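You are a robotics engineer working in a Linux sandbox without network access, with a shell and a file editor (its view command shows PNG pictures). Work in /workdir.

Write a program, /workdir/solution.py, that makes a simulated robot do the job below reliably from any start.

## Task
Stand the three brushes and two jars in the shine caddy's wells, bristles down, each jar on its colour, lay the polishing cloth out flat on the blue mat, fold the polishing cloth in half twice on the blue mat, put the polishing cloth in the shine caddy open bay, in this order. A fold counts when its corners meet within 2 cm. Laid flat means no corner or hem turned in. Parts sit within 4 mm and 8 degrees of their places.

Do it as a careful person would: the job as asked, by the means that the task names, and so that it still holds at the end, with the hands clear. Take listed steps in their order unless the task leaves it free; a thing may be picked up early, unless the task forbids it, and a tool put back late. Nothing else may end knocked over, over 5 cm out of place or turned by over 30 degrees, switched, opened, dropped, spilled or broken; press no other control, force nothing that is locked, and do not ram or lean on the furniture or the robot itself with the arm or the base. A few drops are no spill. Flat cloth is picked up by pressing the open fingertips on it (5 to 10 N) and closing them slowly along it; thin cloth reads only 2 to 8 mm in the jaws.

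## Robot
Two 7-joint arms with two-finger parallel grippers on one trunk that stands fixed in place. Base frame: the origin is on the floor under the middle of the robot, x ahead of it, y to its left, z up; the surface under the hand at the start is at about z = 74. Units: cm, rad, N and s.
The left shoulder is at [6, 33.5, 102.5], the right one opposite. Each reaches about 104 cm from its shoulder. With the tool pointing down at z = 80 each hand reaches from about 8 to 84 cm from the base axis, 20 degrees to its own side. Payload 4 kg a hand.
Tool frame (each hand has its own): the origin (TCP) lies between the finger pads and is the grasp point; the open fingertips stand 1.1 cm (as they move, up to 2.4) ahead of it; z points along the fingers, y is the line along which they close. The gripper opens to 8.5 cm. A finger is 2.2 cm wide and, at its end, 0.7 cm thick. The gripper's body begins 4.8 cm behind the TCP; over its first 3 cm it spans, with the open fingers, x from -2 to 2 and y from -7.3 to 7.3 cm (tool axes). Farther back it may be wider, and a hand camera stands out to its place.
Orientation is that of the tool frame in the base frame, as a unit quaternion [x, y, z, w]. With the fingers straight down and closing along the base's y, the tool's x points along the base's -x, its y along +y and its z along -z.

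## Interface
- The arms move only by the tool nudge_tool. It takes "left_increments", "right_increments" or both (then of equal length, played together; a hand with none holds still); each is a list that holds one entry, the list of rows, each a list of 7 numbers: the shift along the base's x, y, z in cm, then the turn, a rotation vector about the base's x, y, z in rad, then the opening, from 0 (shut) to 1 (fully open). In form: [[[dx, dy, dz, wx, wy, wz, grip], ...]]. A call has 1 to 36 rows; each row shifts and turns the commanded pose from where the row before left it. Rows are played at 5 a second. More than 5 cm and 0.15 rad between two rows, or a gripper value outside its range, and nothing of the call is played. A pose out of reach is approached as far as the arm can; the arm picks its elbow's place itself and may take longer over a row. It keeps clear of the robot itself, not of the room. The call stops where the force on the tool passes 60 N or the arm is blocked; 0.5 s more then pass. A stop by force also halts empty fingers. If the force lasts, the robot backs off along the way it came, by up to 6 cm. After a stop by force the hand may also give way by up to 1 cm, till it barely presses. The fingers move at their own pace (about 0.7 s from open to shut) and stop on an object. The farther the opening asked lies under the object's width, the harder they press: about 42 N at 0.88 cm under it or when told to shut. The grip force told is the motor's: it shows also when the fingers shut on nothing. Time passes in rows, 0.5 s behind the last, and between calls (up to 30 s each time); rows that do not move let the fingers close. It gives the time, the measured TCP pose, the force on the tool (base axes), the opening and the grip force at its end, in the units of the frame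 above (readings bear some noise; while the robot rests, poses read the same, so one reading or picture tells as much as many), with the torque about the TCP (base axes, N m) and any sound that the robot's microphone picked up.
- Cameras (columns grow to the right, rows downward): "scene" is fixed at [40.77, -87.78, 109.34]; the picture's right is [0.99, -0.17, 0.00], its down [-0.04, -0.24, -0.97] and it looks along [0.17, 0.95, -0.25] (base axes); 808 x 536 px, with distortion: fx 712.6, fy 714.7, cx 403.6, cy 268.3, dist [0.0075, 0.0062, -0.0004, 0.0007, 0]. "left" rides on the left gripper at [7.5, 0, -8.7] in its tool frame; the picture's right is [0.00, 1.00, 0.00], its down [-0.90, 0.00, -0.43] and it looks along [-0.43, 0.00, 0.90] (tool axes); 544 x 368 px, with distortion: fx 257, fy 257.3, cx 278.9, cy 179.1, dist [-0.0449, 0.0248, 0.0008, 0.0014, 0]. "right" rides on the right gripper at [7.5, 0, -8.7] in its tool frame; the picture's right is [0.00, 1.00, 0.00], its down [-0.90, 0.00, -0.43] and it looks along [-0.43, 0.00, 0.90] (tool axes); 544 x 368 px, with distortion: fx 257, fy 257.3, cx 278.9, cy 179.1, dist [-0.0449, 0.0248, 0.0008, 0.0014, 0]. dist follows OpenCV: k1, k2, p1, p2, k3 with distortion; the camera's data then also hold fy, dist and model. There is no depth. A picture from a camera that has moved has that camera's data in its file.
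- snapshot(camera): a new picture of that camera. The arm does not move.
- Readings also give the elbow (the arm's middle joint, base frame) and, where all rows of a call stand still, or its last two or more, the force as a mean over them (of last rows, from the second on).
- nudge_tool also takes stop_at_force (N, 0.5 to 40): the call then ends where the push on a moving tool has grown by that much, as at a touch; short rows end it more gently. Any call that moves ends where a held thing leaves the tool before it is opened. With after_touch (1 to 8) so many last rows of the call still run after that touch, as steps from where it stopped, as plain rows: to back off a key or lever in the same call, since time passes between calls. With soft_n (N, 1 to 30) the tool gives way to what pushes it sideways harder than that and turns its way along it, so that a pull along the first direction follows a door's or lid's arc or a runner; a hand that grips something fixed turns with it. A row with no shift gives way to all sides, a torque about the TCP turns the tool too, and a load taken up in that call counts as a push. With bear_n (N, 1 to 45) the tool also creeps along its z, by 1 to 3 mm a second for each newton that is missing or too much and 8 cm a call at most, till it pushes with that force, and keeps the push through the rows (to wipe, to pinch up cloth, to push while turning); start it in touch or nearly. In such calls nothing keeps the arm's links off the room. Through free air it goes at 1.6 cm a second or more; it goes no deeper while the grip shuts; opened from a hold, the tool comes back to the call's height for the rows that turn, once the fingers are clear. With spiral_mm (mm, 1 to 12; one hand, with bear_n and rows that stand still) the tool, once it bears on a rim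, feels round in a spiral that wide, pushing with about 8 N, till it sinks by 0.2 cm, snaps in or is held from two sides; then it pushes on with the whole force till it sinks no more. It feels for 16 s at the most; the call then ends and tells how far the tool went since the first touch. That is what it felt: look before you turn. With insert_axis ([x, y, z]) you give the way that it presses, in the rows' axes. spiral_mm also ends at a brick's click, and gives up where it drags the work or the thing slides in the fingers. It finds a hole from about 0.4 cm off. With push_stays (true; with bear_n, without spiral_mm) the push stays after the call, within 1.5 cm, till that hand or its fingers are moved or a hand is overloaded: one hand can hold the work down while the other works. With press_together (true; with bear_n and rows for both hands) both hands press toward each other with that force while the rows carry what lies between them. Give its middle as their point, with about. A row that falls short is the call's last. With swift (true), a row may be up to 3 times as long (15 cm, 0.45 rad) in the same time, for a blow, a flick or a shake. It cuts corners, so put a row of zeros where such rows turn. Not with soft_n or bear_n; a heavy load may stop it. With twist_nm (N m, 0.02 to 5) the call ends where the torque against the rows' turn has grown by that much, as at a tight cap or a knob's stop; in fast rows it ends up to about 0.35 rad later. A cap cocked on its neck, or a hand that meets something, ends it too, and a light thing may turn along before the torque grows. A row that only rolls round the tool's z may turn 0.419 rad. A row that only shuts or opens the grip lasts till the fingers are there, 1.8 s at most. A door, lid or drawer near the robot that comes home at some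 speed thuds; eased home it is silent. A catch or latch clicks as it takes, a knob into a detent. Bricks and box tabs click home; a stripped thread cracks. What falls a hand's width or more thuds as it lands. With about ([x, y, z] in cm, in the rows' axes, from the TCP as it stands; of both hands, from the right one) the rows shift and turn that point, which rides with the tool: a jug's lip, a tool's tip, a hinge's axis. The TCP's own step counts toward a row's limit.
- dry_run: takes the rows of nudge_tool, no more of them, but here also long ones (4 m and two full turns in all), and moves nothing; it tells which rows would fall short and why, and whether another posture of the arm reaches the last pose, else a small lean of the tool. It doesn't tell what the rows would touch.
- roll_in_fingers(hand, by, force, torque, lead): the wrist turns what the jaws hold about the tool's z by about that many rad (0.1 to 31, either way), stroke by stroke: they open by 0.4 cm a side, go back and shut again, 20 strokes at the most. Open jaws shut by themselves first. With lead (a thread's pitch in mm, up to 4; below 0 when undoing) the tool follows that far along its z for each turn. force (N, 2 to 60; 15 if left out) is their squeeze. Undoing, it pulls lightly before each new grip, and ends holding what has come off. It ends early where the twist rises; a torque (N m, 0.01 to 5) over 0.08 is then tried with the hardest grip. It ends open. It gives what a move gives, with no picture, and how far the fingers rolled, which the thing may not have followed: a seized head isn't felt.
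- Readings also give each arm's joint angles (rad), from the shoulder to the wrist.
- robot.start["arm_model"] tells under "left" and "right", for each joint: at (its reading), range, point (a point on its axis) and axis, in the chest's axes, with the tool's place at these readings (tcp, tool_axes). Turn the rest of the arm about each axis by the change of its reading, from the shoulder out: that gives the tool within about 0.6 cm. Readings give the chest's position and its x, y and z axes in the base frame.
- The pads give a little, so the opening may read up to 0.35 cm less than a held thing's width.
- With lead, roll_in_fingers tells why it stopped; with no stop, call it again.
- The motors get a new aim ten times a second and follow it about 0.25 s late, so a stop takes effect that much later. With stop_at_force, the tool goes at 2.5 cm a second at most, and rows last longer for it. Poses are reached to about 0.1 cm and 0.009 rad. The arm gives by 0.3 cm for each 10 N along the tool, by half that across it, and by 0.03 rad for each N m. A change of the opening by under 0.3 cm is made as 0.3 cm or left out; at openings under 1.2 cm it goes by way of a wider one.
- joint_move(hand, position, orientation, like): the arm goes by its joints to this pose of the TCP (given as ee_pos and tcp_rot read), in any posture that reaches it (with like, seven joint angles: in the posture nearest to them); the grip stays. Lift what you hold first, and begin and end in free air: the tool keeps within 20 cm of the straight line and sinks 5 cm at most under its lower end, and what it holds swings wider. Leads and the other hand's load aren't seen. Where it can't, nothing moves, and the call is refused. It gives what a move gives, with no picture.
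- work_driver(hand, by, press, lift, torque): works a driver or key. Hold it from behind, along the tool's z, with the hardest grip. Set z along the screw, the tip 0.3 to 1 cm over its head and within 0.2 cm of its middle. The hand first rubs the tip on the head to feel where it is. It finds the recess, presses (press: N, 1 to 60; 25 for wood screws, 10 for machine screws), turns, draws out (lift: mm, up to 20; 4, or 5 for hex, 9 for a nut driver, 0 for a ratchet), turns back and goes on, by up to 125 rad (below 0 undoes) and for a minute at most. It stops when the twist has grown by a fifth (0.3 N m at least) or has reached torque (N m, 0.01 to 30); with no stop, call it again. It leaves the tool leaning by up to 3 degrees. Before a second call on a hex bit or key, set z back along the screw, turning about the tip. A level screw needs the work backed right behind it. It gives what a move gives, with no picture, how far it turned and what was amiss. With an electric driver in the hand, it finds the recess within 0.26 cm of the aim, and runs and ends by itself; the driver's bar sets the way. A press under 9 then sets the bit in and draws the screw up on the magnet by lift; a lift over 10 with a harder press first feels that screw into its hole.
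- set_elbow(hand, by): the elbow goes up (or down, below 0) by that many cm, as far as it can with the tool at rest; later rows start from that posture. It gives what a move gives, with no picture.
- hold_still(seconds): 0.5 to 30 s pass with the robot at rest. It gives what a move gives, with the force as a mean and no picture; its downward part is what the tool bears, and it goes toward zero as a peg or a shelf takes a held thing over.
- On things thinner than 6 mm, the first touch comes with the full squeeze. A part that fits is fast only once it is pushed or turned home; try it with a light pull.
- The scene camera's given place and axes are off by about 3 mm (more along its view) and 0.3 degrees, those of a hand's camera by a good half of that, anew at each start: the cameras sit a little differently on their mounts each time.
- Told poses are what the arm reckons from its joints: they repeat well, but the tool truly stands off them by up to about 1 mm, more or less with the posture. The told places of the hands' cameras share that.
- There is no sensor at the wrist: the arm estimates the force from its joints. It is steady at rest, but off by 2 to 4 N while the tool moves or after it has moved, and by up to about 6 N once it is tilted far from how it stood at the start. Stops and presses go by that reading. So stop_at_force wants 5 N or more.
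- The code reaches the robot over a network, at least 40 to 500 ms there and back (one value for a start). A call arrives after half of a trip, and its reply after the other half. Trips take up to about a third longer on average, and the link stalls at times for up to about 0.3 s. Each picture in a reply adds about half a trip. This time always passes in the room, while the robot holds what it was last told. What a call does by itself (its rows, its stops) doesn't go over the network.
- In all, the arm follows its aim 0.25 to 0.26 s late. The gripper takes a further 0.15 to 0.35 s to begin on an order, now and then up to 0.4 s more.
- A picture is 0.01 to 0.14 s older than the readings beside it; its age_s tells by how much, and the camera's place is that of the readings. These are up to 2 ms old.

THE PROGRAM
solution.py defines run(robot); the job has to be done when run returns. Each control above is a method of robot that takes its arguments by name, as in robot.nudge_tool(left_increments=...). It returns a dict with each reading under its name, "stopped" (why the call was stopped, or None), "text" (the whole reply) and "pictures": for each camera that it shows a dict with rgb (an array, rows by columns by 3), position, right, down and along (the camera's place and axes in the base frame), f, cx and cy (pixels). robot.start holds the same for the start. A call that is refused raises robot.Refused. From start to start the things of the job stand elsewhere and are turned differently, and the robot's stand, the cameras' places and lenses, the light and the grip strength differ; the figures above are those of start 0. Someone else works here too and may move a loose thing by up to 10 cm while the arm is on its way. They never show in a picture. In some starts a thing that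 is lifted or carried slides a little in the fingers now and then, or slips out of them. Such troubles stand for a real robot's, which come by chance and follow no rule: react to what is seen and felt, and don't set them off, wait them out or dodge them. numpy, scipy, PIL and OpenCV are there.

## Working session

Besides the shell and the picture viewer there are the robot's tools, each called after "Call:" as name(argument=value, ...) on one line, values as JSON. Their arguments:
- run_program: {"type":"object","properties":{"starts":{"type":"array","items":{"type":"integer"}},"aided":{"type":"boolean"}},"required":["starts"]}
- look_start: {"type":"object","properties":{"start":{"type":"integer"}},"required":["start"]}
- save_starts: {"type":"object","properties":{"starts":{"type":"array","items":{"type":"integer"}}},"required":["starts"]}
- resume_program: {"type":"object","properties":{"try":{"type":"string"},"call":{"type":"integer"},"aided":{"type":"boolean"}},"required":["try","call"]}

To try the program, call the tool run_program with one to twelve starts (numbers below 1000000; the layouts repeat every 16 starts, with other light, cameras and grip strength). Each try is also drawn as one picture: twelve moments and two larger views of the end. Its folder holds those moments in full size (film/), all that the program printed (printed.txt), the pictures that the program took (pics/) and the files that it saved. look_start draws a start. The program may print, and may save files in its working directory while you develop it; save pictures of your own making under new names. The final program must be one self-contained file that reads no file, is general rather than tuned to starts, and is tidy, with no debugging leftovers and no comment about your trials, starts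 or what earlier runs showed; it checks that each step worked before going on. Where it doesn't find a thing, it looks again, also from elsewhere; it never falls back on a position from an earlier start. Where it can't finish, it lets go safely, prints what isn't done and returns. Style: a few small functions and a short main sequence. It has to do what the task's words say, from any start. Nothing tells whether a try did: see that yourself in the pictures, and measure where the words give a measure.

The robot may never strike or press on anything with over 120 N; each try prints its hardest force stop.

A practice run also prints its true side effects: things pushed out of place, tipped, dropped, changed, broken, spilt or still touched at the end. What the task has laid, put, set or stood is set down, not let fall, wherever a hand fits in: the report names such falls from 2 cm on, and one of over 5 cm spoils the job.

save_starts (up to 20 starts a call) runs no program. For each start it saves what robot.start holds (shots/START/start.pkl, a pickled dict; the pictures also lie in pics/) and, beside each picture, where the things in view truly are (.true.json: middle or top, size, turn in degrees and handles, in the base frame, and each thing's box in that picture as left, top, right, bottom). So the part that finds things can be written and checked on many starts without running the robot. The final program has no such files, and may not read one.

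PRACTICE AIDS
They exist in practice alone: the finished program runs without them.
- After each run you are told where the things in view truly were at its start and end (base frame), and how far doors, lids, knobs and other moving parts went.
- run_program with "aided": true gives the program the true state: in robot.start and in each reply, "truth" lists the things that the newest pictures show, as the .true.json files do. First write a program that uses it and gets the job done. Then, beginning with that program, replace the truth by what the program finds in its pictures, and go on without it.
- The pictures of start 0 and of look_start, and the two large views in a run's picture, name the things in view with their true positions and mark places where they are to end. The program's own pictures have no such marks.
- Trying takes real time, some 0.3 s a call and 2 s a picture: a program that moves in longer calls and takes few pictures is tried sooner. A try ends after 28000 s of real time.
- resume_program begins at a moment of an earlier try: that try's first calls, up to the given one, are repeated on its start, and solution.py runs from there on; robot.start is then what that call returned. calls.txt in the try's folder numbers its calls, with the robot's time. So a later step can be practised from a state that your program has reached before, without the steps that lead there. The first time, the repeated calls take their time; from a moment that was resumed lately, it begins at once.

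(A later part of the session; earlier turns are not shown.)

```bash
cd /workdir; cat src/fold.py; cat dev/w1.py dev/dbg.py
```

```text
# ---------------------------------------------------------------- folding the cloth and putting it away

OVERHANG = 1.95
DROOP_RADIUS = 2.3
GRIP_TILT = 76


def show_box(cloth, what):
    frame = cloth.frame()
    print("## box", what, frame.mean(0).round(1), sides_of(frame).round(1), cloth.distance(frame).round(1), np.round(sorted(cv2.minAreaRect(cloth.outline.astype(np.float32))[1]), 1), round(area(cloth.outline)), frame.round(1).tolist())


class End:
    """An end of the cloth that is taken by its faces: at both corners, or by the right hand alone at the left one."""

    def __init__(self, width, hands):
        self.width, self.hands = width, hands
        self.aside = {"left": width / 2 - 2.4, "right": (1.6 - width / 2) * (1 if hands == HANDS else -1)}
        self.lean = {"left": 48, "right": np.clip(40 - 1.4 * width, 5, 22) if hands == HANDS else 20}

    def pose(self, middle, height, tilt, yaw=0, gap=None, apart=0):
        """The hands with their pads in a plane tilted away from the robot; the middle may differ between the hands."""
        along, poses = at(np.sin(np.radians(tilt)) * heading(yaw), -np.cos(np.radians(tilt))), {}
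        for hand, spot in zip(HANDS, np.broadcast_to(middle, (2, 2))):
            tips = at(spot + (self.aside[hand] + SIDE[hand] * apart) * heading(yaw + 90), MAT + height)
            turn = aim(yaw - 90 * SIDE[hand], self.lean[hand], tilt * SIDE[hand])
            poses[hand] = (*tips_at(tips - 1.1 * np.sin(np.radians(self.lean[hand])) * along, turn), gap)
        return {hand: poses[hand] for hand in self.hands}

    def reachable(self, middle, height, tilt, yaw=0):
        """The same, tilted farther if the arms need it."""
        poses = [self.pose(middle, height, tilt + more, yaw) for more in range(40)]
        return next((pose for pose in poses if all(reaches(hand, *pose[hand][:2]) for hand in pose)), poses[-1])

    def leave(self, arms, middle, height, tilt, yaw=0):
        """Opens the fingers a little and draws them back off the cloth."""
        arms.move({hand: (None, None, 1.5) for hand in self.hands}, rest=1)
        back = middle - 3.5 * np.sin(np.radians(tilt + 10)) * heading(yaw)
        reach(arms, self.pose(back, height + 3 * np.cos(np.radians(tilt)), tilt, yaw), step=1)
        reach(arms, self.pose(back + 3 * heading(yaw), 18, 15, yaw, apart=4))


def beyond_edge(mat, ahead, y):
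    """The spots of the left and the right hand at this or these distances beyond the table's edge."""
    return np.column_stack([mat.edge + np.broadcast_to(ahead, 2), [y, y]])


def jutting(picture, mat, y):
    """How much cloth juts over the table's edge around this y, measured along its droop."""
    bends = np.arange(0, 5, 0.05) / DROOP_RADIUS
    curve = [mat.edge, y, MAT - DROOP_RADIUS] + DROOP_RADIUS * np.column_stack([-np.sin(bends), 0 * bends, np.cos(bends)])
    return 0.05 * np.median(green(sample(picture, [curve + [0, aside, 0] for aside in np.arange(-0.8, 0.9, 0.1)])).sum(1))


def slide(arms, spot, shift, by=0):
    """Presses the left hand's open fingertips on the flat cloth and takes it along by a shift and a turn."""
    lean = least_lean("left", [at(spot, MAT + 8), at(spot + shift, MAT + 8)], 0, 5)
    reach(arms, {"left": (tcp_over(spot, aim(-by / 2, lean), 8) + 5 * UP, aim(-by / 2, lean), 8)})
    touch(arms, "left", spot, aim(-by / 2, lean), 8, 2.5)
    start = arms.place["left"] - 0.25 * UP
    reach(arms, {"left": (start,)}, {"left": (start + at(shift, -0.05), aim(by / 2, lean))}, step=0.6, rest=1)
    reach(arms, {"left": (arms.place["left"] + 6 * UP,)})


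def look_from_edge(arms, mat, y):
    """The cloth as seen from straight above the table's edge."""
    return look_at_cloth(arms, mat, np.array([mat.edge + 10, y]))


def sides_at_edge(cloth, mat):
    """The y of the cloth's left and right side where it crosses the table's edge."""
    sides = cloth.outline[cloth.outline[:, 0] < max(mat.edge + 1, cloth.outline[:, 0].min() + 3), 1]
    return np.array([sides.max(), sides.min()])


def overhangs(cloth, mat):
    """How far the cloth's near end juts over the table's edge next to its left and its right corner."""
    rim = cloth.outline
    return mat.edge - np.array([rim[np.abs(rim[:, 1] - y) < 0.5, 0].min() for y in cloth.frame()[1:3, 1] + [-2, 2]])


def slide_to_edge(arms, mat, cloth):
    """Slides the flat cloth till its near hem juts evenly over the table's edge; the cloth as it then lies."""
    for _ in range(5):
        frame, juts = cloth.frame(), overhangs(cloth, mat)
        near, far = frame[1:3].mean(0), frame[[0, 3]].mean(0)
        shift, askew = juts.mean() - OVERHANG + 0.2, bearing([22, juts[0] - juts[1]])
        print("## overhang", juts, (mat.edge - frame[1:3, 0]).round(2))
        if juts.min() > 1.45 and juts.max() < 2.4:
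            return cloth
        if shift < -0.1:
            slide(arms, near + 4.5 * unit(far - near), np.array([shift - 0.3, 24 * np.radians(askew)]), -askew)
        else:
            slide(arms, far + 3.8 * unit(near - far), np.array([shift + 0.2 if abs(askew) < 2 else 4, 0]))
        cloth = look_from_edge(arms, mat, near[1])
    raise Failed("the cloth could not be slid to the table's edge")


def take_end(arms, mat, cloth, layers, hands=HANDS):
    """Lifts the end that juts over the table's edge with the lower fingers and shuts the upper ones on it."""
    sides, juts = sides_at_edge(cloth, mat), overhangs(cloth, mat)
    end, wide, push = End(sides[0] - sides[1], hands), 4.4 + 0.6 * layers, 0.2 * layers

    def pose(ahead, lower, gap, tilt=GRIP_TILT):
        """The lower fingertips this far beyond the table's edge and this high above it."""
        lead = 2.4 - tip_ahead(gap) + gap / 2 * np.cos(np.radians(GRIP_TILT))
        return end.pose(beyond_edge(mat, ahead + lead, sides.mean()), lower + 0.47 * gap, tilt, 0, gap)

    arms.raise_elbows(hands)
    reach(arms, pose(4, 15, wide, 35), pose(-1, 4, wide, 55), pose(-3.6, 1, wide, 66), step=3)
    reach(arms, pose(-3.7, -3, wide), pose(-0.3, -3, wide), rest=1, step=1.2)
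    reach(arms, *[pose(*stop) for stop in np.linspace((-0.3, -3, wide), (-0.5, 0.9, 2.6), 8)], pose(push - 0.5, 0.9, 2.6), rest=1, step=0.5)
    arms.move({hand: (arms.place[hand] - 0.3 * UP, None, 0) for hand in hands}, rest=2)
    print("## w", arms.width("left"), arms.width("right"), "juts", juts, "sides", sides)
    meet(arms, "gripped")
    if not all(holds_cloth(arms, hand, 0.05 + 0.055 * layers) for hand in hands):
        end.leave(arms, beyond_edge(mat, push, sides.mean()), 2.2, GRIP_TILT)
        raise Failed("the fingers did not get all layers")
    return end, juts - 0.2


def fold_across(arms, mat, cloth):
    """Draws the cloth up over the table's edge till only its far hem juts out, and lays the near hem back on that."""
    end, depths = take_end(arms, mat, cloth, 1)
    y, far = np.clip(9, mat.middle[1] - 2, mat.left - 13.5), CLOTH_LONG - depths - OVERHANG - 2.35

    def follow(*stops, **options):
        reach(arms, *[end.reachable(beyond_edge(mat, ahead, y), height, tilt) for ahead, height, tilt in stops], **options)

    for _ in range(3):
        follow((2.5, 7, 60), (4, 20, 30), (-2.7, 34, 10), step=2, rest=3)
        follow((-2.7, 26, 10), (5, 23, 5), (12, 19, 5), (20, 11, 5), step=1.5)
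        follow((far, 7, 5), step=0.8, rest=1)
        follow((21, 12, 8), (13.6, 12.9, 8), (7.7, 9.6, 25), step=1.5, rest=1)
        sides = sides_at_edge(Cloth(arms.look("left"), mat), mat)
        follow((3.5, 5.5, 50), (1.5, 4, 70), step=1.2, rest=1)
        juts = np.array([jutting(arms.look(hand), mat, y + SIDE[hand] * (end.width / 2 - 4)) for hand in HANDS])
        print("## juts", juts, "sides", sides)
        meet(arms, "half")
        if np.abs(juts - OVERHANG).max() < 0.65 and abs(np.ptp(sides) - end.width) < 2:
            goal = beyond_edge(mat, depths - juts - 0.2, sides.mean())
            reach(arms, end.pose(goal, 1.8, 70), step=0.8, rest=1)
            meet(arms, "down")
            end.leave(arms, goal, 1.8, 70)
            return look_from_edge(arms, mat, y)
        far += np.clip(0.4 * (juts + juts.mean()) - 0.8 * OVERHANG, -1.5, 1.5)
    raise Failed("the cloth's far hem did not come to lie at the table's edge")


def pinch_rim(arms, grips, inward, gap, slope=0):
    """Each hand sets its open fingertips across the cloth's rim, pins it with the inner one and draws the outer one up."""
    reach(arms, {hand: (tcp_over(spot, turn, gap) + 7 * UP, turn, gap) for hand, (spot, turn) in grips.items()})
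    for hand, (spot, turn) in grips.items():
        touch(arms, hand, spot, turn, gap, 3.5)
    arms.move(*[{hand: (arms.place[hand] + (gap - left) / 2 * at(inward, -slope) - 0.15 * UP, None, left) for hand in grips}
                for left in [*np.linspace(gap, 1.2, 5), 0]], rest=1)
    print("## w", [arms.width(hand) for hand in grips])
    reach(arms, {hand: (arms.place[hand] + 1.5 * UP,) for hand in grips})


def fold_sideways(arms, mat, cloth):
    """Takes the doubled cloth by the ends of its left side and lays that on the right side."""
    frame = cloth.frame()
    reach(arms, {"left": park("left", mat)})
    untwist_arms(arms, mat)
    take_end(arms, mat, cloth, 2, ("right",))
    pinch_rim(arms, {"left": (frame[0] - [1.7, 0.9], aim(0, 25))}, heading(-90), 3.2)
    meet(arms, "pinched")
    starts = np.array([fingertips(arms, hand)[:2] for hand in HANDS])
    goals = starts + [frame[3, 0] - frame[0, 0], 4 - CLOTH_SHORT]

    def pose(share, height, roll):
        turns = (aim(0, 25, np.clip(roll - 90, 0, 20)),
                 Rotation.from_euler("xyz", [roll, 14, 20 - 35 * share], degrees=True) * aim(90, 0, -90))
        return {hand: tips_at(at(spot, MAT + height), turn) for hand, spot, turn in zip(HANDS, starts + share * (goals - starts), turns)}

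    reach(arms, pose(0.13, 5, 45), pose(0.5, 8.5, 90), step=1.2, rest=1)
    meet(arms, "top")
    rim = Cloth(arms.look("left"), mat).outline
    far, near = (rim[np.abs(rim[:, 0] - x) < 1, 1].min(initial=y + 2) for x, y in zip((starts[0, 0] - 2, mat.near + 1.5), frame[[3, 2], 1]))
    print("## lower", near, far)
    goals[:, 1] = far + 1.8, near + 2.1
    reach(arms, pose(0.82, 6, 130), pose(1, 2.2, 160), step=1.2, rest=1)
    meet(arms, "down2")
    arms.move({"left": (None, None, 2.6), "right": (None, None, 1.5)}, rest=1)
    reach(arms, {hand: (arms.place[hand] - 3.5 * arms.turn[hand].apply(UP),) for hand in HANDS}, step=1)
    reach(arms, {"left": (arms.place["left"] + [0, 14, 14], aim(0, 20)), "right": (at([mat.edge, near - 6], MAT + 16), aim(0, 50))})
    return look_from_edge(arms, mat, near + 6)


def lay_packet(arms, end, spot, floor, yaw, height):
    """Lowers the hanging folded cloth, draws it towards the robot till the end held is over the spot, and lets go."""
    stops = (13, 20, 15), (13, 14, 15), (10.8, 12, 20), (4.5, 5.8, 26), (0, height, 28)
    poses = [end.reachable(spot + ahead * heading(yaw), floor - MAT + height, tilt, yaw) for ahead, height, tilt in stops]
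    reach(arms, poses[0], ease=True, step=3, rest=3)
    meet(arms, "hang")
    reach(arms, *poses[1:], step=1.2, rest=1)
    meet(arms, "laid")
    end.leave(arms, spot, floor - MAT + height, 28, yaw)


def lift_packet(arms, mat, cloth):
    """Takes the folded cloth by the end that juts over the table's edge and lets it hang."""
    end, y = take_end(arms, mat, cloth, 4)[0], sides_at_edge(cloth, mat).mean()
    reach(arms, *[end.pose(beyond_edge(mat, ahead, y), height, tilt) for ahead, height, tilt in ((2.5, 7, 60), (8, 15, 25), (13, 21, 15))], step=2)
    return end


def rest_on_mat(arms, mat, cloth):
    """Moves the folded cloth from the table's edge wholly on to the mat and lets go of it."""
    spot = np.array([mat.near + 4.3, max(mat.middle[1] + 2, 11)])
    lay_packet(arms, lift_packet(arms, mat, cloth), spot, MAT, 0, 1.6)
    return look_at_cloth(arms, mat, spot + [6, 0])


def push_to_edge(arms, mat, cloth):
    """The left hand pushes the folded cloth by its closed corner, and the right one watches, till the hems jut evenly."""
    frame = cloth.frame()
    way = unit(frame[2] - frame[0])
    spot, y = frame[0] - 1.5 * way, frame[:, 1].mean()
    turn = aim(bearing(-way), least_lean("left", [at(spot, MAT + 8)], bearing(-way)))
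    reach(arms, {"left": (tcp_over(spot, turn, 3) + 8 * UP, turn, 3)})
    reach(arms, {"right": (at([mat.edge - 1.5, y - 16], MAT + 20), aim(0, 28))})
    touch(arms, "left", spot, turn, 3, 2.5)
    reach(arms, {"left": (arms.place["left"] + at(4 * way, 0.05),)}, step=0.5)
    for _ in range(12):
        short = OVERHANG + 0.45 - overhangs(Cloth(arms.look("right"), mat), mat)
        print("## short", short, round(bearing(-way)), arms.place["left"])
        if short.mean() < 0.15:
            break
        way = -heading(46 + np.clip(20 * (short[1] - short[0]), -25, 22))
        reach(arms, {"left": (arms.place["left"] + at(min(2, -short.mean() / way[0]) * way, 0),)}, step=0.5)
    back = arms.place["left"] + at(3.5 * heading(45), 0)
    reach(arms, {"left": (back,)}, {"left": (back + 8 * UP,)}, step=1)
    return look_from_edge(arms, mat, y - 5)


def put_in_bay(arms, mat, cloth, caddy):
    """Lays the folded cloth in the caddy's open bay; the caddy's pose."""
    caddy = view_caddy(arms, caddy)[0]
    end = lift_packet(arms, mat, cloth)
    reach(arms, end.reachable(spot_on(caddy, BAY_MIDDLE + 8, 0), 22, 15, caddy[3]), ease=True, step=3, rest=1)
    seen, agreement = CADDY.fit([arms.look("right")], caddy, 0.6)
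    print("## caddy again", seen - caddy, agreement)
    lay_packet(arms, end, spot_on(caddy, BAY_MIDDLE - 4.8, 0), caddy[2] + CADDY_FLOOR, caddy[3], 2.2)
    reach(arms, {"left": park("left", mat)})
    caddy, picture = view_caddy(arms, caddy)
    cloth = Cloth(picture, mat, caddy[2] + CADDY_FLOOR + 0.5)
    inside = (cloth.outline - spot_on(caddy, BAY_MIDDLE, 0)) @ axes_of(caddy).T
    print("## in bay", inside.min(0), inside.max(0))
    meet(arms, "bay"); show_box(cloth, "bay")
    return caddy

def run(robot):
    arms = Arms(Spy(robot))
    arms.turn_cameras_up()
    arms.move({'right': ([50, -38, 102], aim(30, 30))})
    mat = find_mat(arms)
    centre_cameras(arms, mat)
    feel_edge(arms, mat)
    print('## mat', mat.middle, mat.left, mat.near, mat.edge, arms.camera_shift)
    reach(arms, {'left': park('left', mat)})
    try:
        caddy = stand_parts(arms)
        print('## STEP parts done')
    except Failed as trouble:
        print('## FAILED', trouble)
        caddy = view_caddy(arms)[0]
    try:
        cloth = spread(arms, mat)
        cloth = slide_to_edge(arms, mat, cloth)
        for name, step in (('f1', fold_across), ('f2', fold_sideways), ('rest', rest_on_mat), ('edge', push_to_edge)):
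            cloth = step(arms, mat, cloth)
            print('## STEP', name); meet(arms, name); show_box(cloth, name)
        put_in_bay(arms, mat, cloth, caddy)
        print('## STEP done')
    except Failed as trouble:
        print('## FAILED', trouble)
        meet(arms, 'failed')

# ---- debugging
import time, pickle
_log = open('log.txt', 'w')
def print(*a):
    _log.write(' '.join(map(str, a)) + '\n'); _log.flush()
np.set_printoptions(precision=2, suppress=True, legacy='1.25')
class Spy:
    def __init__(s, robot):
        s.r = robot; s.n = 0; s.Refused = robot.Refused; s.start = robot.start; s.truth = robot.start.get('truth', []); s.t0 = time.time()
        if 'left_ee_pos' not in s.start: s.start = robot.hold_still(seconds=0.5)
    def __getattr__(s, name):
        def call(**kw):
            L = getattr(s.r, name)(**kw); s.n += 1
            s.truth = L.get('truth', [])
            if name == 'snapshot':
                print(f"[{s.n}] snap {kw['camera']}")
            elif 'time_s' in L:
                hs = [h for h in ('left', 'right') if h + '_increments' in kw]
                print(f"[{s.n}] t={L['time_s']}/{time.time()-s.t0:.0f}{' STOP' if L['stopped'] else ''}", *[f"{h[0]} p={L[h+'_ee_pos']} a={angles(Rotation.from_quat(L[h+'_tcp_rot'])).round().astype(int).tolist()} f={L[h+'_ft_force']} gap={L[h+'_finger_gap']} e={np.round(L[h+'_elbow']).astype(int).tolist()} q={np.round(L[h+'_joint angles'],1).tolist()}" for h in hs])
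                extra = [l[:120] for l in L['text'].split('\n') if not l.startswith(('time_s', 'left_', 'right_', 'chest', 'left joints', 'right joints')) and 'as much as was asked' not in l and 'stops so far' not in l]
                if extra: print('   !!', extra)
            return L
        return call
def truth(arms, name):
    return [t for t in arms.robot.truth if t['name'] == name]
def mark(arms, text, snap=True):
    if text != "look": return print("##", text)
    if snap and 'truth' in arms.robot.r.start: arms.look('scene')
    t = truth(arms, 'polishing cloth')
    if not t: return print('##', text)
    c = np.array(t[0]['own_corners'])
    tips = {h: arms.tcp(h) + 1.6 * arms.turn[h].apply(UP) for h in HANDS if arms.gap[h] == 0}
    near = {h[0]: (int(np.argmin(np.linalg.norm(c - p, axis=1))), round(float(np.min(np.linalg.norm(c - p, axis=1))), 1)) for h, p in tips.items()}
    print('##', text, near, c.tolist(), 'open', t[0]['lies_open'], 'top', t[0]['top_z'], 'edges', np.linalg.norm(c - np.roll(c, -1, 0), axis=1).round(1))
def resume(robot):
    arms = Arms(Spy(robot))
    for h in HANDS: arms.gap[h] = 0 if arms.width(h) < 1 else min(OPEN, arms.width(h))
    return arms
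def meet(arms, text, snap=True):
    if 'truth' not in arms.robot.r.start: return
    if snap: arms.look('scene')
    t = truth(arms, 'polishing cloth')
    if not t: return print('## meet', text, 'unseen')
    c = np.array(t[0]['own_corners'])
    print('## meet', text, *[f'{i}{j}={np.linalg.norm(c[i] - c[j]):.1f}' for i in range(4) for j in range(i) if np.linalg.norm(c[i] - c[j]) < 8], c.tolist(), 'open', t[0]['lies_open'])
def true_pose(arms, pose, caddy=0):
    names = ('shine caddy',) if caddy else ('black cream jar', 'brown cream jar', 'dauber brush', 'shine brush')
    ts = [t for t in arms.robot.truth if t['name'] in names]
    if not ts: return ''
    t = min(ts, key=lambda t: np.linalg.norm(pose[:2] - t['centre'][:2]))
    return f"err {pose[:3] - [*t['centre'][:2], t['foot_top_z'][0]]} yaw {wrap(pose[3] - t['yaw'], 90):.1f} tilt {t['tilt']}"
def see(arms, mat, name):
    cloth = look_at_cloth(arms, mat); mark(arms, 'look'); print('## STEP', name); meet(arms, name, False); show_box(cloth, name)
    return cloth
```

```bash
cd /workdir; cat src/parts.py src/vision.py
```

```text
# ---------------------------------------------------------------- standing the parts in the caddy

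Part = namedtuple("Part", "name shape tipped height discs radius width grip sure sure_tipped")
JAR_PART = Part("jar", JAR, TIPPED_JARS, 4.2, [0], 2.4, 4.8, 4.6, 0.7, 0.45)
BRUSH_PART = Part("shine brush", BRUSH, [], 4.0, [-3.4, 0, 3.4], 2.0, 3.6, 4.6, 0.55, 1)
DAUBER_PART = Part("dauber brush", DAUBER, TIPPED_DAUBERS, 7.8, [0], 1.5, 1.75, 6.5, 0.58, 0.58)
GRIP_LEAN = 35
HOVER = TABLE + 12.5


def look_down(arms, spot, z, yaw=0, lean=25, gap=OPEN):
    """A picture by the right hand from straight above the spot."""
    turn = aim(yaw, lean)
    arms.move({"right": (at(arms.place["right"], max(arms.place["right"][2], HOVER)),)},
              {"right": (at(spot[:2] - turn.apply(CAMERA)[:2], z), turn, gap)}, rest=1)
    return arms.look("right")


def view_caddy(arms, near=None):
    """The caddy's pose and a picture from above it."""
    for spot in [near] * (near is not None) + list(np.array([(69.0, -22), (66, -36), (66, -6)])):
        picture = look_down(arms, spot, TABLE + 24)
        caddy, agreement = CADDY.find([picture], [TABLE], spot, half=(30, 30))[0]
        if np.linalg.norm(caddy[:2] - spot[:2]) > 4 and agreement > 0.3:
            picture = look_down(arms, caddy, TABLE + 24)
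            caddy, agreement = CADDY.fit([picture], caddy, 0.8)
        print("## caddy", caddy, round(agreement, 2))
        if agreement > 0.35:
            return caddy, picture
    raise Failed("the caddy was not found")


def views_around(arms, caddy, picture):
    """The picture in hand, then pictures from other places around the caddy."""
    yield picture
    for shift in ((6, 10), (6, -10), (-12, 8), (-12, -8)):
        yield look_down(arms, caddy[:2] + shift, TABLE + 24)


def redness(picture, spot, z):
    colours = sample(picture, [[at(spot[:2] + 1.3 * heading(a), z) for a in range(0, 360, 10)]])[0] + 4.0
    return np.percentile(colours[:, 0] / colours[:, 2], 70)


def place_of(caddy, well):
    """The pose of a part that stands in the well."""
    return np.array([*spot_on(caddy, *well), caddy[2] + CADDY_FLOOR, caddy[3]])


def upright_parts(picture, caddy, part, seated):
    """Poses of the parts of one kind that stand upright outside the wells given as seated."""
    found = part.shape.find([picture], caddy[2] + np.array([0.5, CADDY_HEIGHT]), caddy, 4)
    print("##  ", part.name, [(pose.round(1).tolist(), round(agreement, 2)) for pose, agreement in found[:3]])
    return [pose for pose, agreement in found
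            if agreement > part.sure and apart(pose, [place_of(caddy, well) for well in seated], 2.0)]


def is_seated(picture, caddy, part, well):
    pose, agreement = part.shape.fit([picture], place_of(caddy, well), 0.3, level=True)
    print("## seated?", part.name, pose - place_of(caddy, well), round(agreement, 2))
    return agreement > 0.75 * part.sure and np.linalg.norm(pose[:2] - spot_on(caddy, *well)) < 0.35


def grip_part(arms, part, place, turn, gap, slack=0.8):
    """Comes down on the place with open fingers and shuts them."""
    arms.move({"right": (at(place, max(HOVER, place[2] + 3)), turn, gap)})
    if not arms.move({"right": (place,)}, step=0.6, stop_at_force=6):
        print("## short", arms.tcp("right") - place)
        if np.linalg.norm(arms.tcp("right") - place) > slack:
            raise Failed(f"the fingers met something on their way to the {part.name}")
        arms.move({"right": (arms.place["right"] + 0.15 * UP,)})
    arms.move({"right": (None, None, 0)}, rest=1)
    print("## width", arms.width("right"))
    if not part.width - 0.7 < arms.width("right") < 2 * part.radius + 0.4:
        raise Failed(f"the {part.name} was missed")


def take_part(arms, part, pose, yaw):
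    """Looks at an upright part from close by and grips it."""
    gap = part.width + 1.8
    pose, agreement = part.shape.fit([look_down(arms, pose, HOVER, yaw, GRIP_LEAN, gap + 1)], pose, 0.8)
    print("## close", pose, round(agreement, 2), true_pose(arms, pose))
    if agreement < 0.7 * part.sure:
        raise Failed(f"the {part.name} has been moved")
    grip_part(arms, part, pose[:3] + part.grip * UP, aim(pose[3] if part is BRUSH_PART else yaw, GRIP_LEAN), gap)


def bring(arms, part, *legs, **options):
    """A move after which the right hand must still hold the part."""
    arms.move(*({"right": leg} for leg in legs), **options)
    if arms.width("right") < 0.3 * part.width or "left the tool" in arms.reading["text"]:
        raise Failed(f"the {part.name} slipped out of the fingers")


def carry_level(part, pose, caddy, well, others):
    """The lowest level for the part's foot at which it clears the caddy and the other parts on its way."""
    corner = spot_on(caddy, 1, well[1])
    way = np.vstack([np.linspace(pose[:2], corner, 20), np.linspace(corner, spot_on(caddy, *well), 10)])
    way = np.vstack([way + u * heading(caddy[3]) for u in part.discs])
    tops = [place[2] + other.height + 0.8 for other, place in others for u in other.discs
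            if np.linalg.norm(way - spot_on(place, u, 0), axis=1).min() < part.radius + other.radius + 0.7]
    return max([caddy[2] + CADDY_HEIGHT + 1.4, pose[2] + 1.5] + tops)


def sight_well(arms, part, caddy, well, z):
    """Holds the part short of its well; the poses of the caddy and of the part as one picture shows them."""
    for _ in range(3):
        bring(arms, part, (at(spot_on(caddy, 1, well[1]), z), aim(caddy[3], GRIP_LEAN)), ease=True, rest=1, step=3)
        picture = arms.look("right")
        seen, agreement = CADDY.fit([picture], caddy, 0.6)
        if agreement > 0.3:
            break
        caddy = CADDY.find([picture], [TABLE], caddy, half=(30, 30))[0][0]
    else:
        raise Failed("the wells are not in sight")
    held, part_seen = np.array([*arms.tcp("right") - part.grip * UP, caddy[3]]), 0
    if part is not DAUBER_PART:
        held, part_seen = part.shape.fit([picture], held, 0.6)
    print("## held", held, round(part_seen, 2), true_pose(arms, held), "caddy", round(agreement, 2), true_pose(arms, seen, 1))
    return seen, held


def seat_part(arms, part, caddy, well, level):
    """Carries the held part over its well, lines it up by sight and lowers it in; True if it went in."""
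    z = level + part.grip
    bring(arms, part, (at(arms.place["right"], z),), ease=True, step=1.5)
    caddy, held = sight_well(arms, part, caddy, well, z)
    goal = place_of(caddy, well)[:3] + arms.place["right"] - held[:3]
    turn = aim(angles(arms.turn["right"])[0] + (caddy[3] - held[3]) * (part is BRUSH_PART), GRIP_LEAN)
    bring(arms, part, (at(goal, z), turn), (goal + 3.2 * UP,), ease=True, step=3)
    bring(arms, part, (goal - 0.5 * UP,), step=0.25, stop_at_force=6)
    print("## lowered", arms.tcp("right") - goal, arms.force("right"))
    if arms.tcp("right")[2] > goal[2] + 1.3:
        bring(arms, part, (), rest=1, bear_n=8, spiral_mm=4, insert_axis=[0, 0, -1])
        print("## spiral", arms.tcp("right") - goal, arms.force("right"))
    return arms.tcp("right")[2] < goal[2] + 1.3


def footprints(others):
    return [spot_on(pose, u, 0) for part, pose in others for u in part.discs]


def set_in_bay(arms, part, caddy, others, *turns):
    """Goes through the turns on its way to the freest spot of the bay, and lowers the held part there."""
    def room(spot):
        return min([8] + [np.linalg.norm(own - other) for own in footprints([(part, [*spot, 0, caddy[3]])]) for other in footprints(others)])

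    spot = max((spot_on(caddy, u, v) for u in (-7, -3.5, -10, 0) for v in (0, -3.5, 3.5) if u + part.discs[-1] < 1), key=room)
    bring(arms, part, (at(arms.place["right"], HOVER + 1),), ease=True, step=2)
    bring(arms, part, *[tips_at(at(spot, HOVER), turn) for turn in turns], ease=True, step=3)
    bring(arms, part, (at(arms.place["right"], caddy[2] + CADDY_FLOOR + 0.5),), step=0.4, stop_at_force=5)
    print("## set", arms.tcp("right"), angles(arms.turn["right"]))


def release_part(arms):
    if arms.gap["right"] == 0:
        arms.move({"right": (None, None, min(arms.width("right") + 1.3, OPEN))}, rest=1)
    arms.move({"right": (at(arms.place["right"], max(arms.place["right"][2], HOVER)),)}, step=2)


def tipped_spots(picture, caddy, part, others):
    """Where the picture shows something like a part that has tipped over."""
    feet = caddy[2] + np.array([CADDY_FLOOR, CADDY_HEIGHT])
    found = distinct([fit for shape, _, _ in part.tipped[::2] for fit in shape.find([picture], feet, caddy, 5, level=True)])
    return [pose for pose, agreement in found if agreement > 0.25 and apart(pose, footprints(others), 2.6)][:5]


def locate_tipped(arms, caddy, part, near):
    """(score, pose, tilt, height of the middle) of the tipped part that best explains two pictures from above a spot."""
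    def score(pose, agreement):
        inside = np.all(np.abs((pose[:2] - caddy[:2]) @ axes_of(caddy).T) < [18, 9])
        rise = pose[2] - caddy[2] - CADDY_FLOOR * inside
        return agreement - 0.3 * max(0, -0.3 - rise, rise - 4.5) - 0.15 * (not inside) - apart(pose, [near], 3)

    pictures = [look_down(arms, near[:2] + [0, aside], HOVER + 3) for aside in (-5, 5)]
    return max(((score(pose, agreement), pose, tilt, height) for shape, tilt, height in part.tipped
                for pose, agreement in shape.find(pictures, caddy[2] + np.array([0.8, 2.4]), near, 2, (7, 7))), key=lambda fit: fit[0])


def clear_of_walls(spot, caddy, yaw, gap):
    """The nearest spot at which open fingers fit between the walls of the bay."""
    own = (spot - spot_on(caddy, BAY_MIDDLE, 0)) @ axes_of(caddy).T
    half = np.array([BAY_LONG, BAY_WIDE]) / 2
    room = half - np.array([1.3, gap / 2 + 0.9]) @ np.abs(axes_of([0, 0, 0, yaw - caddy[3]]))
    return spot + (np.clip(own, -room, room) - own) @ axes_of(caddy) * np.all(np.abs(own) < half)


def stand_up(arms, part, caddy, others, pose, tilt, height):
    """Grips a tipped part across its axis, turns it upright as far as the arm allows and sets it in the bay."""
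    jar = part is JAR_PART
    yaw = wrap(pose[3], 180) if jar and tilt >= 90 else np.clip(wrap(pose[3] - 20) + 20, -135, 175)
    by, most, gap = min(tilt, 68 if jar else 92), 58 if jar else 78, part.width + 1.7
    lean = max(20 - by / 2, -15)
    along = np.random.uniform(-0.3, 0.3) + (0 if jar else 1.8)
    tips = at(pose, pose[2] + height) + along * at(np.sin(np.radians(tilt)) * heading(pose[3]), np.cos(np.radians(tilt)))
    if tips[2] < caddy[2] + CADDY_HEIGHT + 1:
        tips[:2] = clear_of_walls(tips[:2], caddy, yaw, gap)
    for forward in range(0, 45, 3):
        turn = Rotation.from_euler("y", -forward, degrees=True) * aim(yaw, lean)
        place = tips_at(tips + 1.4 * turn.apply(UP), turn)[0]
        if reaches("right", at(place, HOVER), turn):
            break
    lean += forward * np.cos(np.radians(yaw))
    print("## stand up", part.name, pose, tilt, "yaw", yaw, "lean", lean, forward, true_pose(arms, pose))
    grip_part(arms, part, place, turn, gap, 1.6)
    set_in_bay(arms, part, caddy, others, aim(0, max(lean, -5)), aim(0, min(lean + by, most)))


def next_step(arms, caddy, picture, jobs, seated):
    """Seats the first part that stands ready, else stands one up that has tipped over."""
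    todo = [(part, well) for part, well in jobs if well not in seated]
    kinds = {part.name: part for part, _ in todo}.values()
    for picture in views_around(arms, caddy, picture):
        loose = [(part, pose) for part in kinds for pose in upright_parts(picture, caddy, part, seated)]
        others = loose + [(part, place_of(caddy, well)) for part, well in jobs if well in seated]
        for part, well in todo:
            poses = [pose for kind, pose in loose if kind is part and (part is not JAR_PART or
                     (redness(picture, pose, pose[2] + part.height) > 1.3) == (well == jobs[-2][1]))]
            if poses:
                pose = min(poses, key=lambda pose: pose[1])
                others = [other for other in others if other[1] is not pose]
                level = max(carry_level(part, pose, caddy, well, others), (caddy[2] + 7) * (len(loose) < len(todo)))
                take_part(arms, part, pose, caddy[3])
                if seat_part(arms, part, caddy, well, level):
                    return seated.append(well)
                return set_in_bay(arms, part, caddy, others, arms.turn["right"])
        fits = [(*locate_tipped(arms, caddy, part, spot), part) for part in kinds for spot in tipped_spots(picture, caddy, part, others)]
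        print("## fits", [(round(fit[0], 2), fit[1].round(1).tolist(), fit[2]) for fit in fits])
        fits = sorted((fit for fit in fits if fit[0] > fit[-1].sure_tipped and apart(fit[1], footprints(others), 2.6)), key=lambda fit: -fit[0])
        if fits:
            others += [(fit[-1], fit[1]) for fit in fits if apart(fit[1], [fits[0][1]], 3)]
            return stand_up(arms, fits[0][-1], caddy, others, *fits[0][1:4])
    raise Failed(f"the {todo[0][0].name} was not found")


def stand_parts(arms):
    """Stands the brushes and jars in their wells, in an order that leaves room for the fingers."""
    caddy, _ = view_caddy(arms)
    caddy, picture = view_caddy(arms, caddy)
    black, brown = sorted(JAR_WELLS, key=lambda well: redness(picture, place_of(caddy, well), caddy[2] + CADDY_FLOOR))
    jobs = [(DAUBER_PART, DAUBER_WELLS[0]), (BRUSH_PART, BRUSH_SLOT), (DAUBER_PART, DAUBER_WELLS[1]),
            (JAR_PART, brown), (JAR_PART, black)]
    seated = []
    for _ in range(20):
        try:
            next_step(arms, caddy, picture, jobs, seated)
        except Failed as trouble:
            print("## trouble", trouble)
        release_part(arms)
        if len(seated) == len(jobs):
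            picture = look_down(arms, spot_on(caddy, 9, 0), TABLE + 20)
            caddy = CADDY.fit([picture], caddy, 0.6)[0]
            seated = [well for part, well in jobs if is_seated(picture, caddy, part, well)]
            if len(seated) == len(jobs):
                return caddy
        caddy, picture = view_caddy(arms, caddy)
    raise Failed("not all parts stand in their wells")

# ---------------------------------------------------------------- pictures

def project(picture, points):
    """Pixel coordinates of points given in the base frame."""
    ray = np.asarray(points, float) - picture["position"]
    depth = np.maximum(ray @ picture["along"], 1e-3)
    x = np.clip(ray @ picture["right"] / depth, -2, 2)
    y = np.clip(ray @ picture["down"] / depth, -2, 2)
    k1, k2, p1, p2, k3 = picture["dist"]
    r2 = x * x + y * y
    gain = 1 + r2 * (k1 + r2 * (k2 + r2 * k3))
    u = x * gain + 2 * p1 * x * y + p2 * (r2 + 2 * x * x)
    v = y * gain + 2 * p2 * x * y + p1 * (r2 + 2 * y * y)
    return np.stack([picture["f"] * u + picture["cx"], picture["fy"] * v + picture["cy"]], -1)


def rays(picture, pixels):
    """Unit directions in the base frame of the lines of sight through the pixels."""
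    lens = np.array([[picture["f"], 0, picture["cx"]], [0, picture["fy"], picture["cy"]], [0, 0, 1]])
    flat = cv2.undistortPoints(np.asarray(pixels, float).reshape(-1, 1, 2), lens, np.asarray(picture["dist"], float))
    sight = flat[:, 0] @ np.array([picture["right"], picture["down"]]) + picture["along"]
    return sight / np.linalg.norm(sight, axis=1, keepdims=True)


def sample(picture, points):
    """Colours that the picture shows at a 2-D array of points; black outside it."""
    pixels = project(picture, points).astype(np.float32)
    return cv2.remap(picture["rgb"], pixels[..., 0], pixels[..., 1], cv2.INTER_LINEAR)


class Plan:
    """A picture redrawn as a map of the level plane at height z."""

    def __init__(self, picture, z, low, high, cell=0.1):
        self.low, self.cell = np.array(low, float), cell
        x, y = np.meshgrid(np.arange(low[0], high[0], cell), np.arange(low[1], high[1], cell))
        self.xy = np.dstack([x, y])
        self.rgb = sample(picture, np.dstack([x, y, np.full_like(x, z)]))

    def lookup(self, layer, spots):
        """The values of a layer of this map at spots given in cm."""
        cells = np.clip(np.round((spots - self.low) / self.cell).astype(int), 0, np.array(layer.shape[1::-1]) - 1)
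        return layer[cells[..., 1], cells[..., 0]]

    def outlines(self, mask, least_area):
        """Outlines of the mask's patches in cm, the largest first."""
        mask = cv2.morphologyEx(mask.astype(np.uint8), cv2.MORPH_OPEN, np.ones((3, 3), np.uint8))
        found = cv2.findContours(mask, cv2.RETR_EXTERNAL, cv2.CHAIN_APPROX_NONE)[0]
        found = [c[:, 0] * self.cell + self.low for c in found]
        return sorted((c for c in found if area(c) > least_area), key=area, reverse=True)


def area(outline):
    return cv2.contourArea(outline.astype(np.float32))


def disc(radius):
    return cv2.getStructuringElement(cv2.MORPH_ELLIPSE, (2 * radius + 1, 2 * radius + 1))


def channels(rgb):
    return cv2.split(cv2.GaussianBlur(rgb, (0, 0), 1.0).astype(np.float32) + 4)


def green(rgb):
    r, g, b = channels(rgb)
    return (g > 1.17 * r) & (g > 1.04 * b) & (g > 25)


def blue(rgb):
    r, g, b = channels(rgb)
    return (b > 1.45 * r) & (b > 1.2 * g) & (b > 40)
```

```bash
cd /workdir; cat sl.sh dev/lk2.py; ls runs | tail -15; ./sl.sh 103 'STEP|flat\?|doubts|trouble|FAILED' 130 | cut -c1-140 | head -230
```

```text
#!/bin/bash
# short log of a batch
for r in /workdir/runs/$1*; do echo "== $(basename $r) $(grep -o 't=[0-9./]*' $r/log.txt | tail -1)"; grep -e '^##' -e '!!' $r/log.txt | grep -v "as far as the arm can: row 1'" | grep -E -- "${2:-.}" | sed -E "s/\[\[.*\]\]//; s/top [0-9.]+ //; s/^## //; s/edges.*//; s/\{\}//; s/'//g; s/ +/ /g; s/, approached as far as the arm can: row [0-9]+ \(row [0-9]+//; s/(!!.{60}).*/\1/; s/: \(/:/g; s/\)//g; s/open /o/; s/False //" | uniq | tr '\n' ';' | cut -c1-${3:-900}; echo; done
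"""python3 dev/lk2.py run 'step regex' cols size [starts]: plan views of the looks that precede the matching STEP lines."""
exec(open('/workdir/dev/data.py').read())
exec(''.join(open('src/'+n+'.py').read() for n in 'motion vision shapes parts cloth'.split()))
import re
cols=int(sys.argv[3]); S=int(sys.argv[4]); only=sys.argv[5].split(',') if len(sys.argv)>5 else None
ims=[];names=[]
for R in sorted(glob.glob('runs/'+sys.argv[1]+'*')):
    s=R.split('start')[-1]
    if only and s not in only: continue
    steps=[l.split()[2] for l in open(R+'/log.txt') if l.startswith('## STEP')]+['']*9
    L=[x for x in looks(R[5:]) if x[0].split()[0].endswith('s'+s)]
    for (n,p,c,o,mat),st in zip(L,steps):
        if re.fullmatch(sys.argv[2],st):
            ims.append(plan_view(Cloth(p,Mat(*mat)),c,S)); names.append(n[3:]+f' {o} {st}')
mont(ims,cols,'v/a.png',1.0,names)
100_start11
101_start11
102_start11
103_start32
103_start33
103_start34
103_start35
103_start36
103_start37
103_start38
103_start39
103_start40
103_start41
103_start42
103_start43
== 103_start32 t=721.5/1703
trouble dropped;STEP parts done;flat? [78.6 2.3] [17.3 19.6 19.3 19.7] [0.9 5. 3.7 2.4] 4.9 0.9 295;doubts 10.7 11.0 11.5 [];STEP 

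== 103_start33 t=1202.6/2227
trouble dropped;trouble the fingers met something on their way to the jar;trouble the jar was not found;trouble the fingers met so

== 103_start34 t=669.7/1754
trouble dropped;STEP parts done;flat? [75. -5.6] [15.9 13.5 14.3 16.5] [0.1 1. 1.8 1.8] 1.6 -0.4 222;doubts 12.9 13.1 15.6 [];STEP

== 103_start35 t=703.9/1591
trouble dropped;STEP parts done;flat? [72.9 10.7] [15.3 14.2 21.1 14.7] [0.9 0.4 3.7 3.6] 1.6 -3.8 217;doubts 10.1 14.8 10.6 [];ST

== 103_start36 t=853.5/1806
trouble dropped;trouble the jar slipped out of the fingers;STEP parts done;flat? [77.8 3.6] [14.7 10.6 17.1 17.1] [0.6 0. 3.8 2.5]

== 103_start37 t=847.8/2285
trouble dropped;STEP parts done;flat? [79.3 1.1] [16.6 15. 16.5 13.5] [2.5 0.3 2.3 1.9] 1.0 -1.3 225;doubts 10.2 11.3 14.9 [];STEP

== 103_start38 t=591.1/1160
trouble dropped;STEP parts done;flat? [79.5 -0.8] [14.1 12.3 18. 18. ] [0.2 0.3 3.8 2.8] 2.7 2.6 218;doubts 13.8 13.4 12.4 [];STEP

== 103_start39 t=731.0/1790
STEP parts done;flat? [78.5 -0.1] [16.1 17.5 14. 16.6] [0.8 4.7 0.8 2.1] 2.5 1.8 221;doubts 10.2 13.5 13.7 [];STEP None;flat? [73.

== 103_start40 t=548.3/1090
trouble dropped;STEP parts done;flat? [80.5 1.2] [17.4 16.3 18.8 17. ] [0.1 0.5 3.5 2.1] 2.3 2.8 277;doubts 11.0 11.7 12.2 [];STEP

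== 103_start41 t=783.1/1815
trouble dropped;STEP parts done;flat? [75.3 4.1] [11.8 14.1 18.2 18.7] [0.1 0.9 3.1 3.4] 1.7 -1.9 225;doubts 10.4 14.1 12.4 [];STE

== 103_start42 t=513.3/952
trouble dropped;STEP parts done;flat? [74.4 -6.6] [15.2 15. 13.9 17. ] [0.3 0.7 0.7 3.8] 2.1 -0.3 217;doubts 10.0 10.8 16.8 [];STE

== 103_start43 t=517.0/999
trouble dropped;STEP parts done;flat? [79.4 -7.9] [14.4 13.7 20.1 17. ] [0.2 0.4 4.1 3.8] 2.8 2.9 213;doubts 11.9 13.5 13.0 [];STE
```

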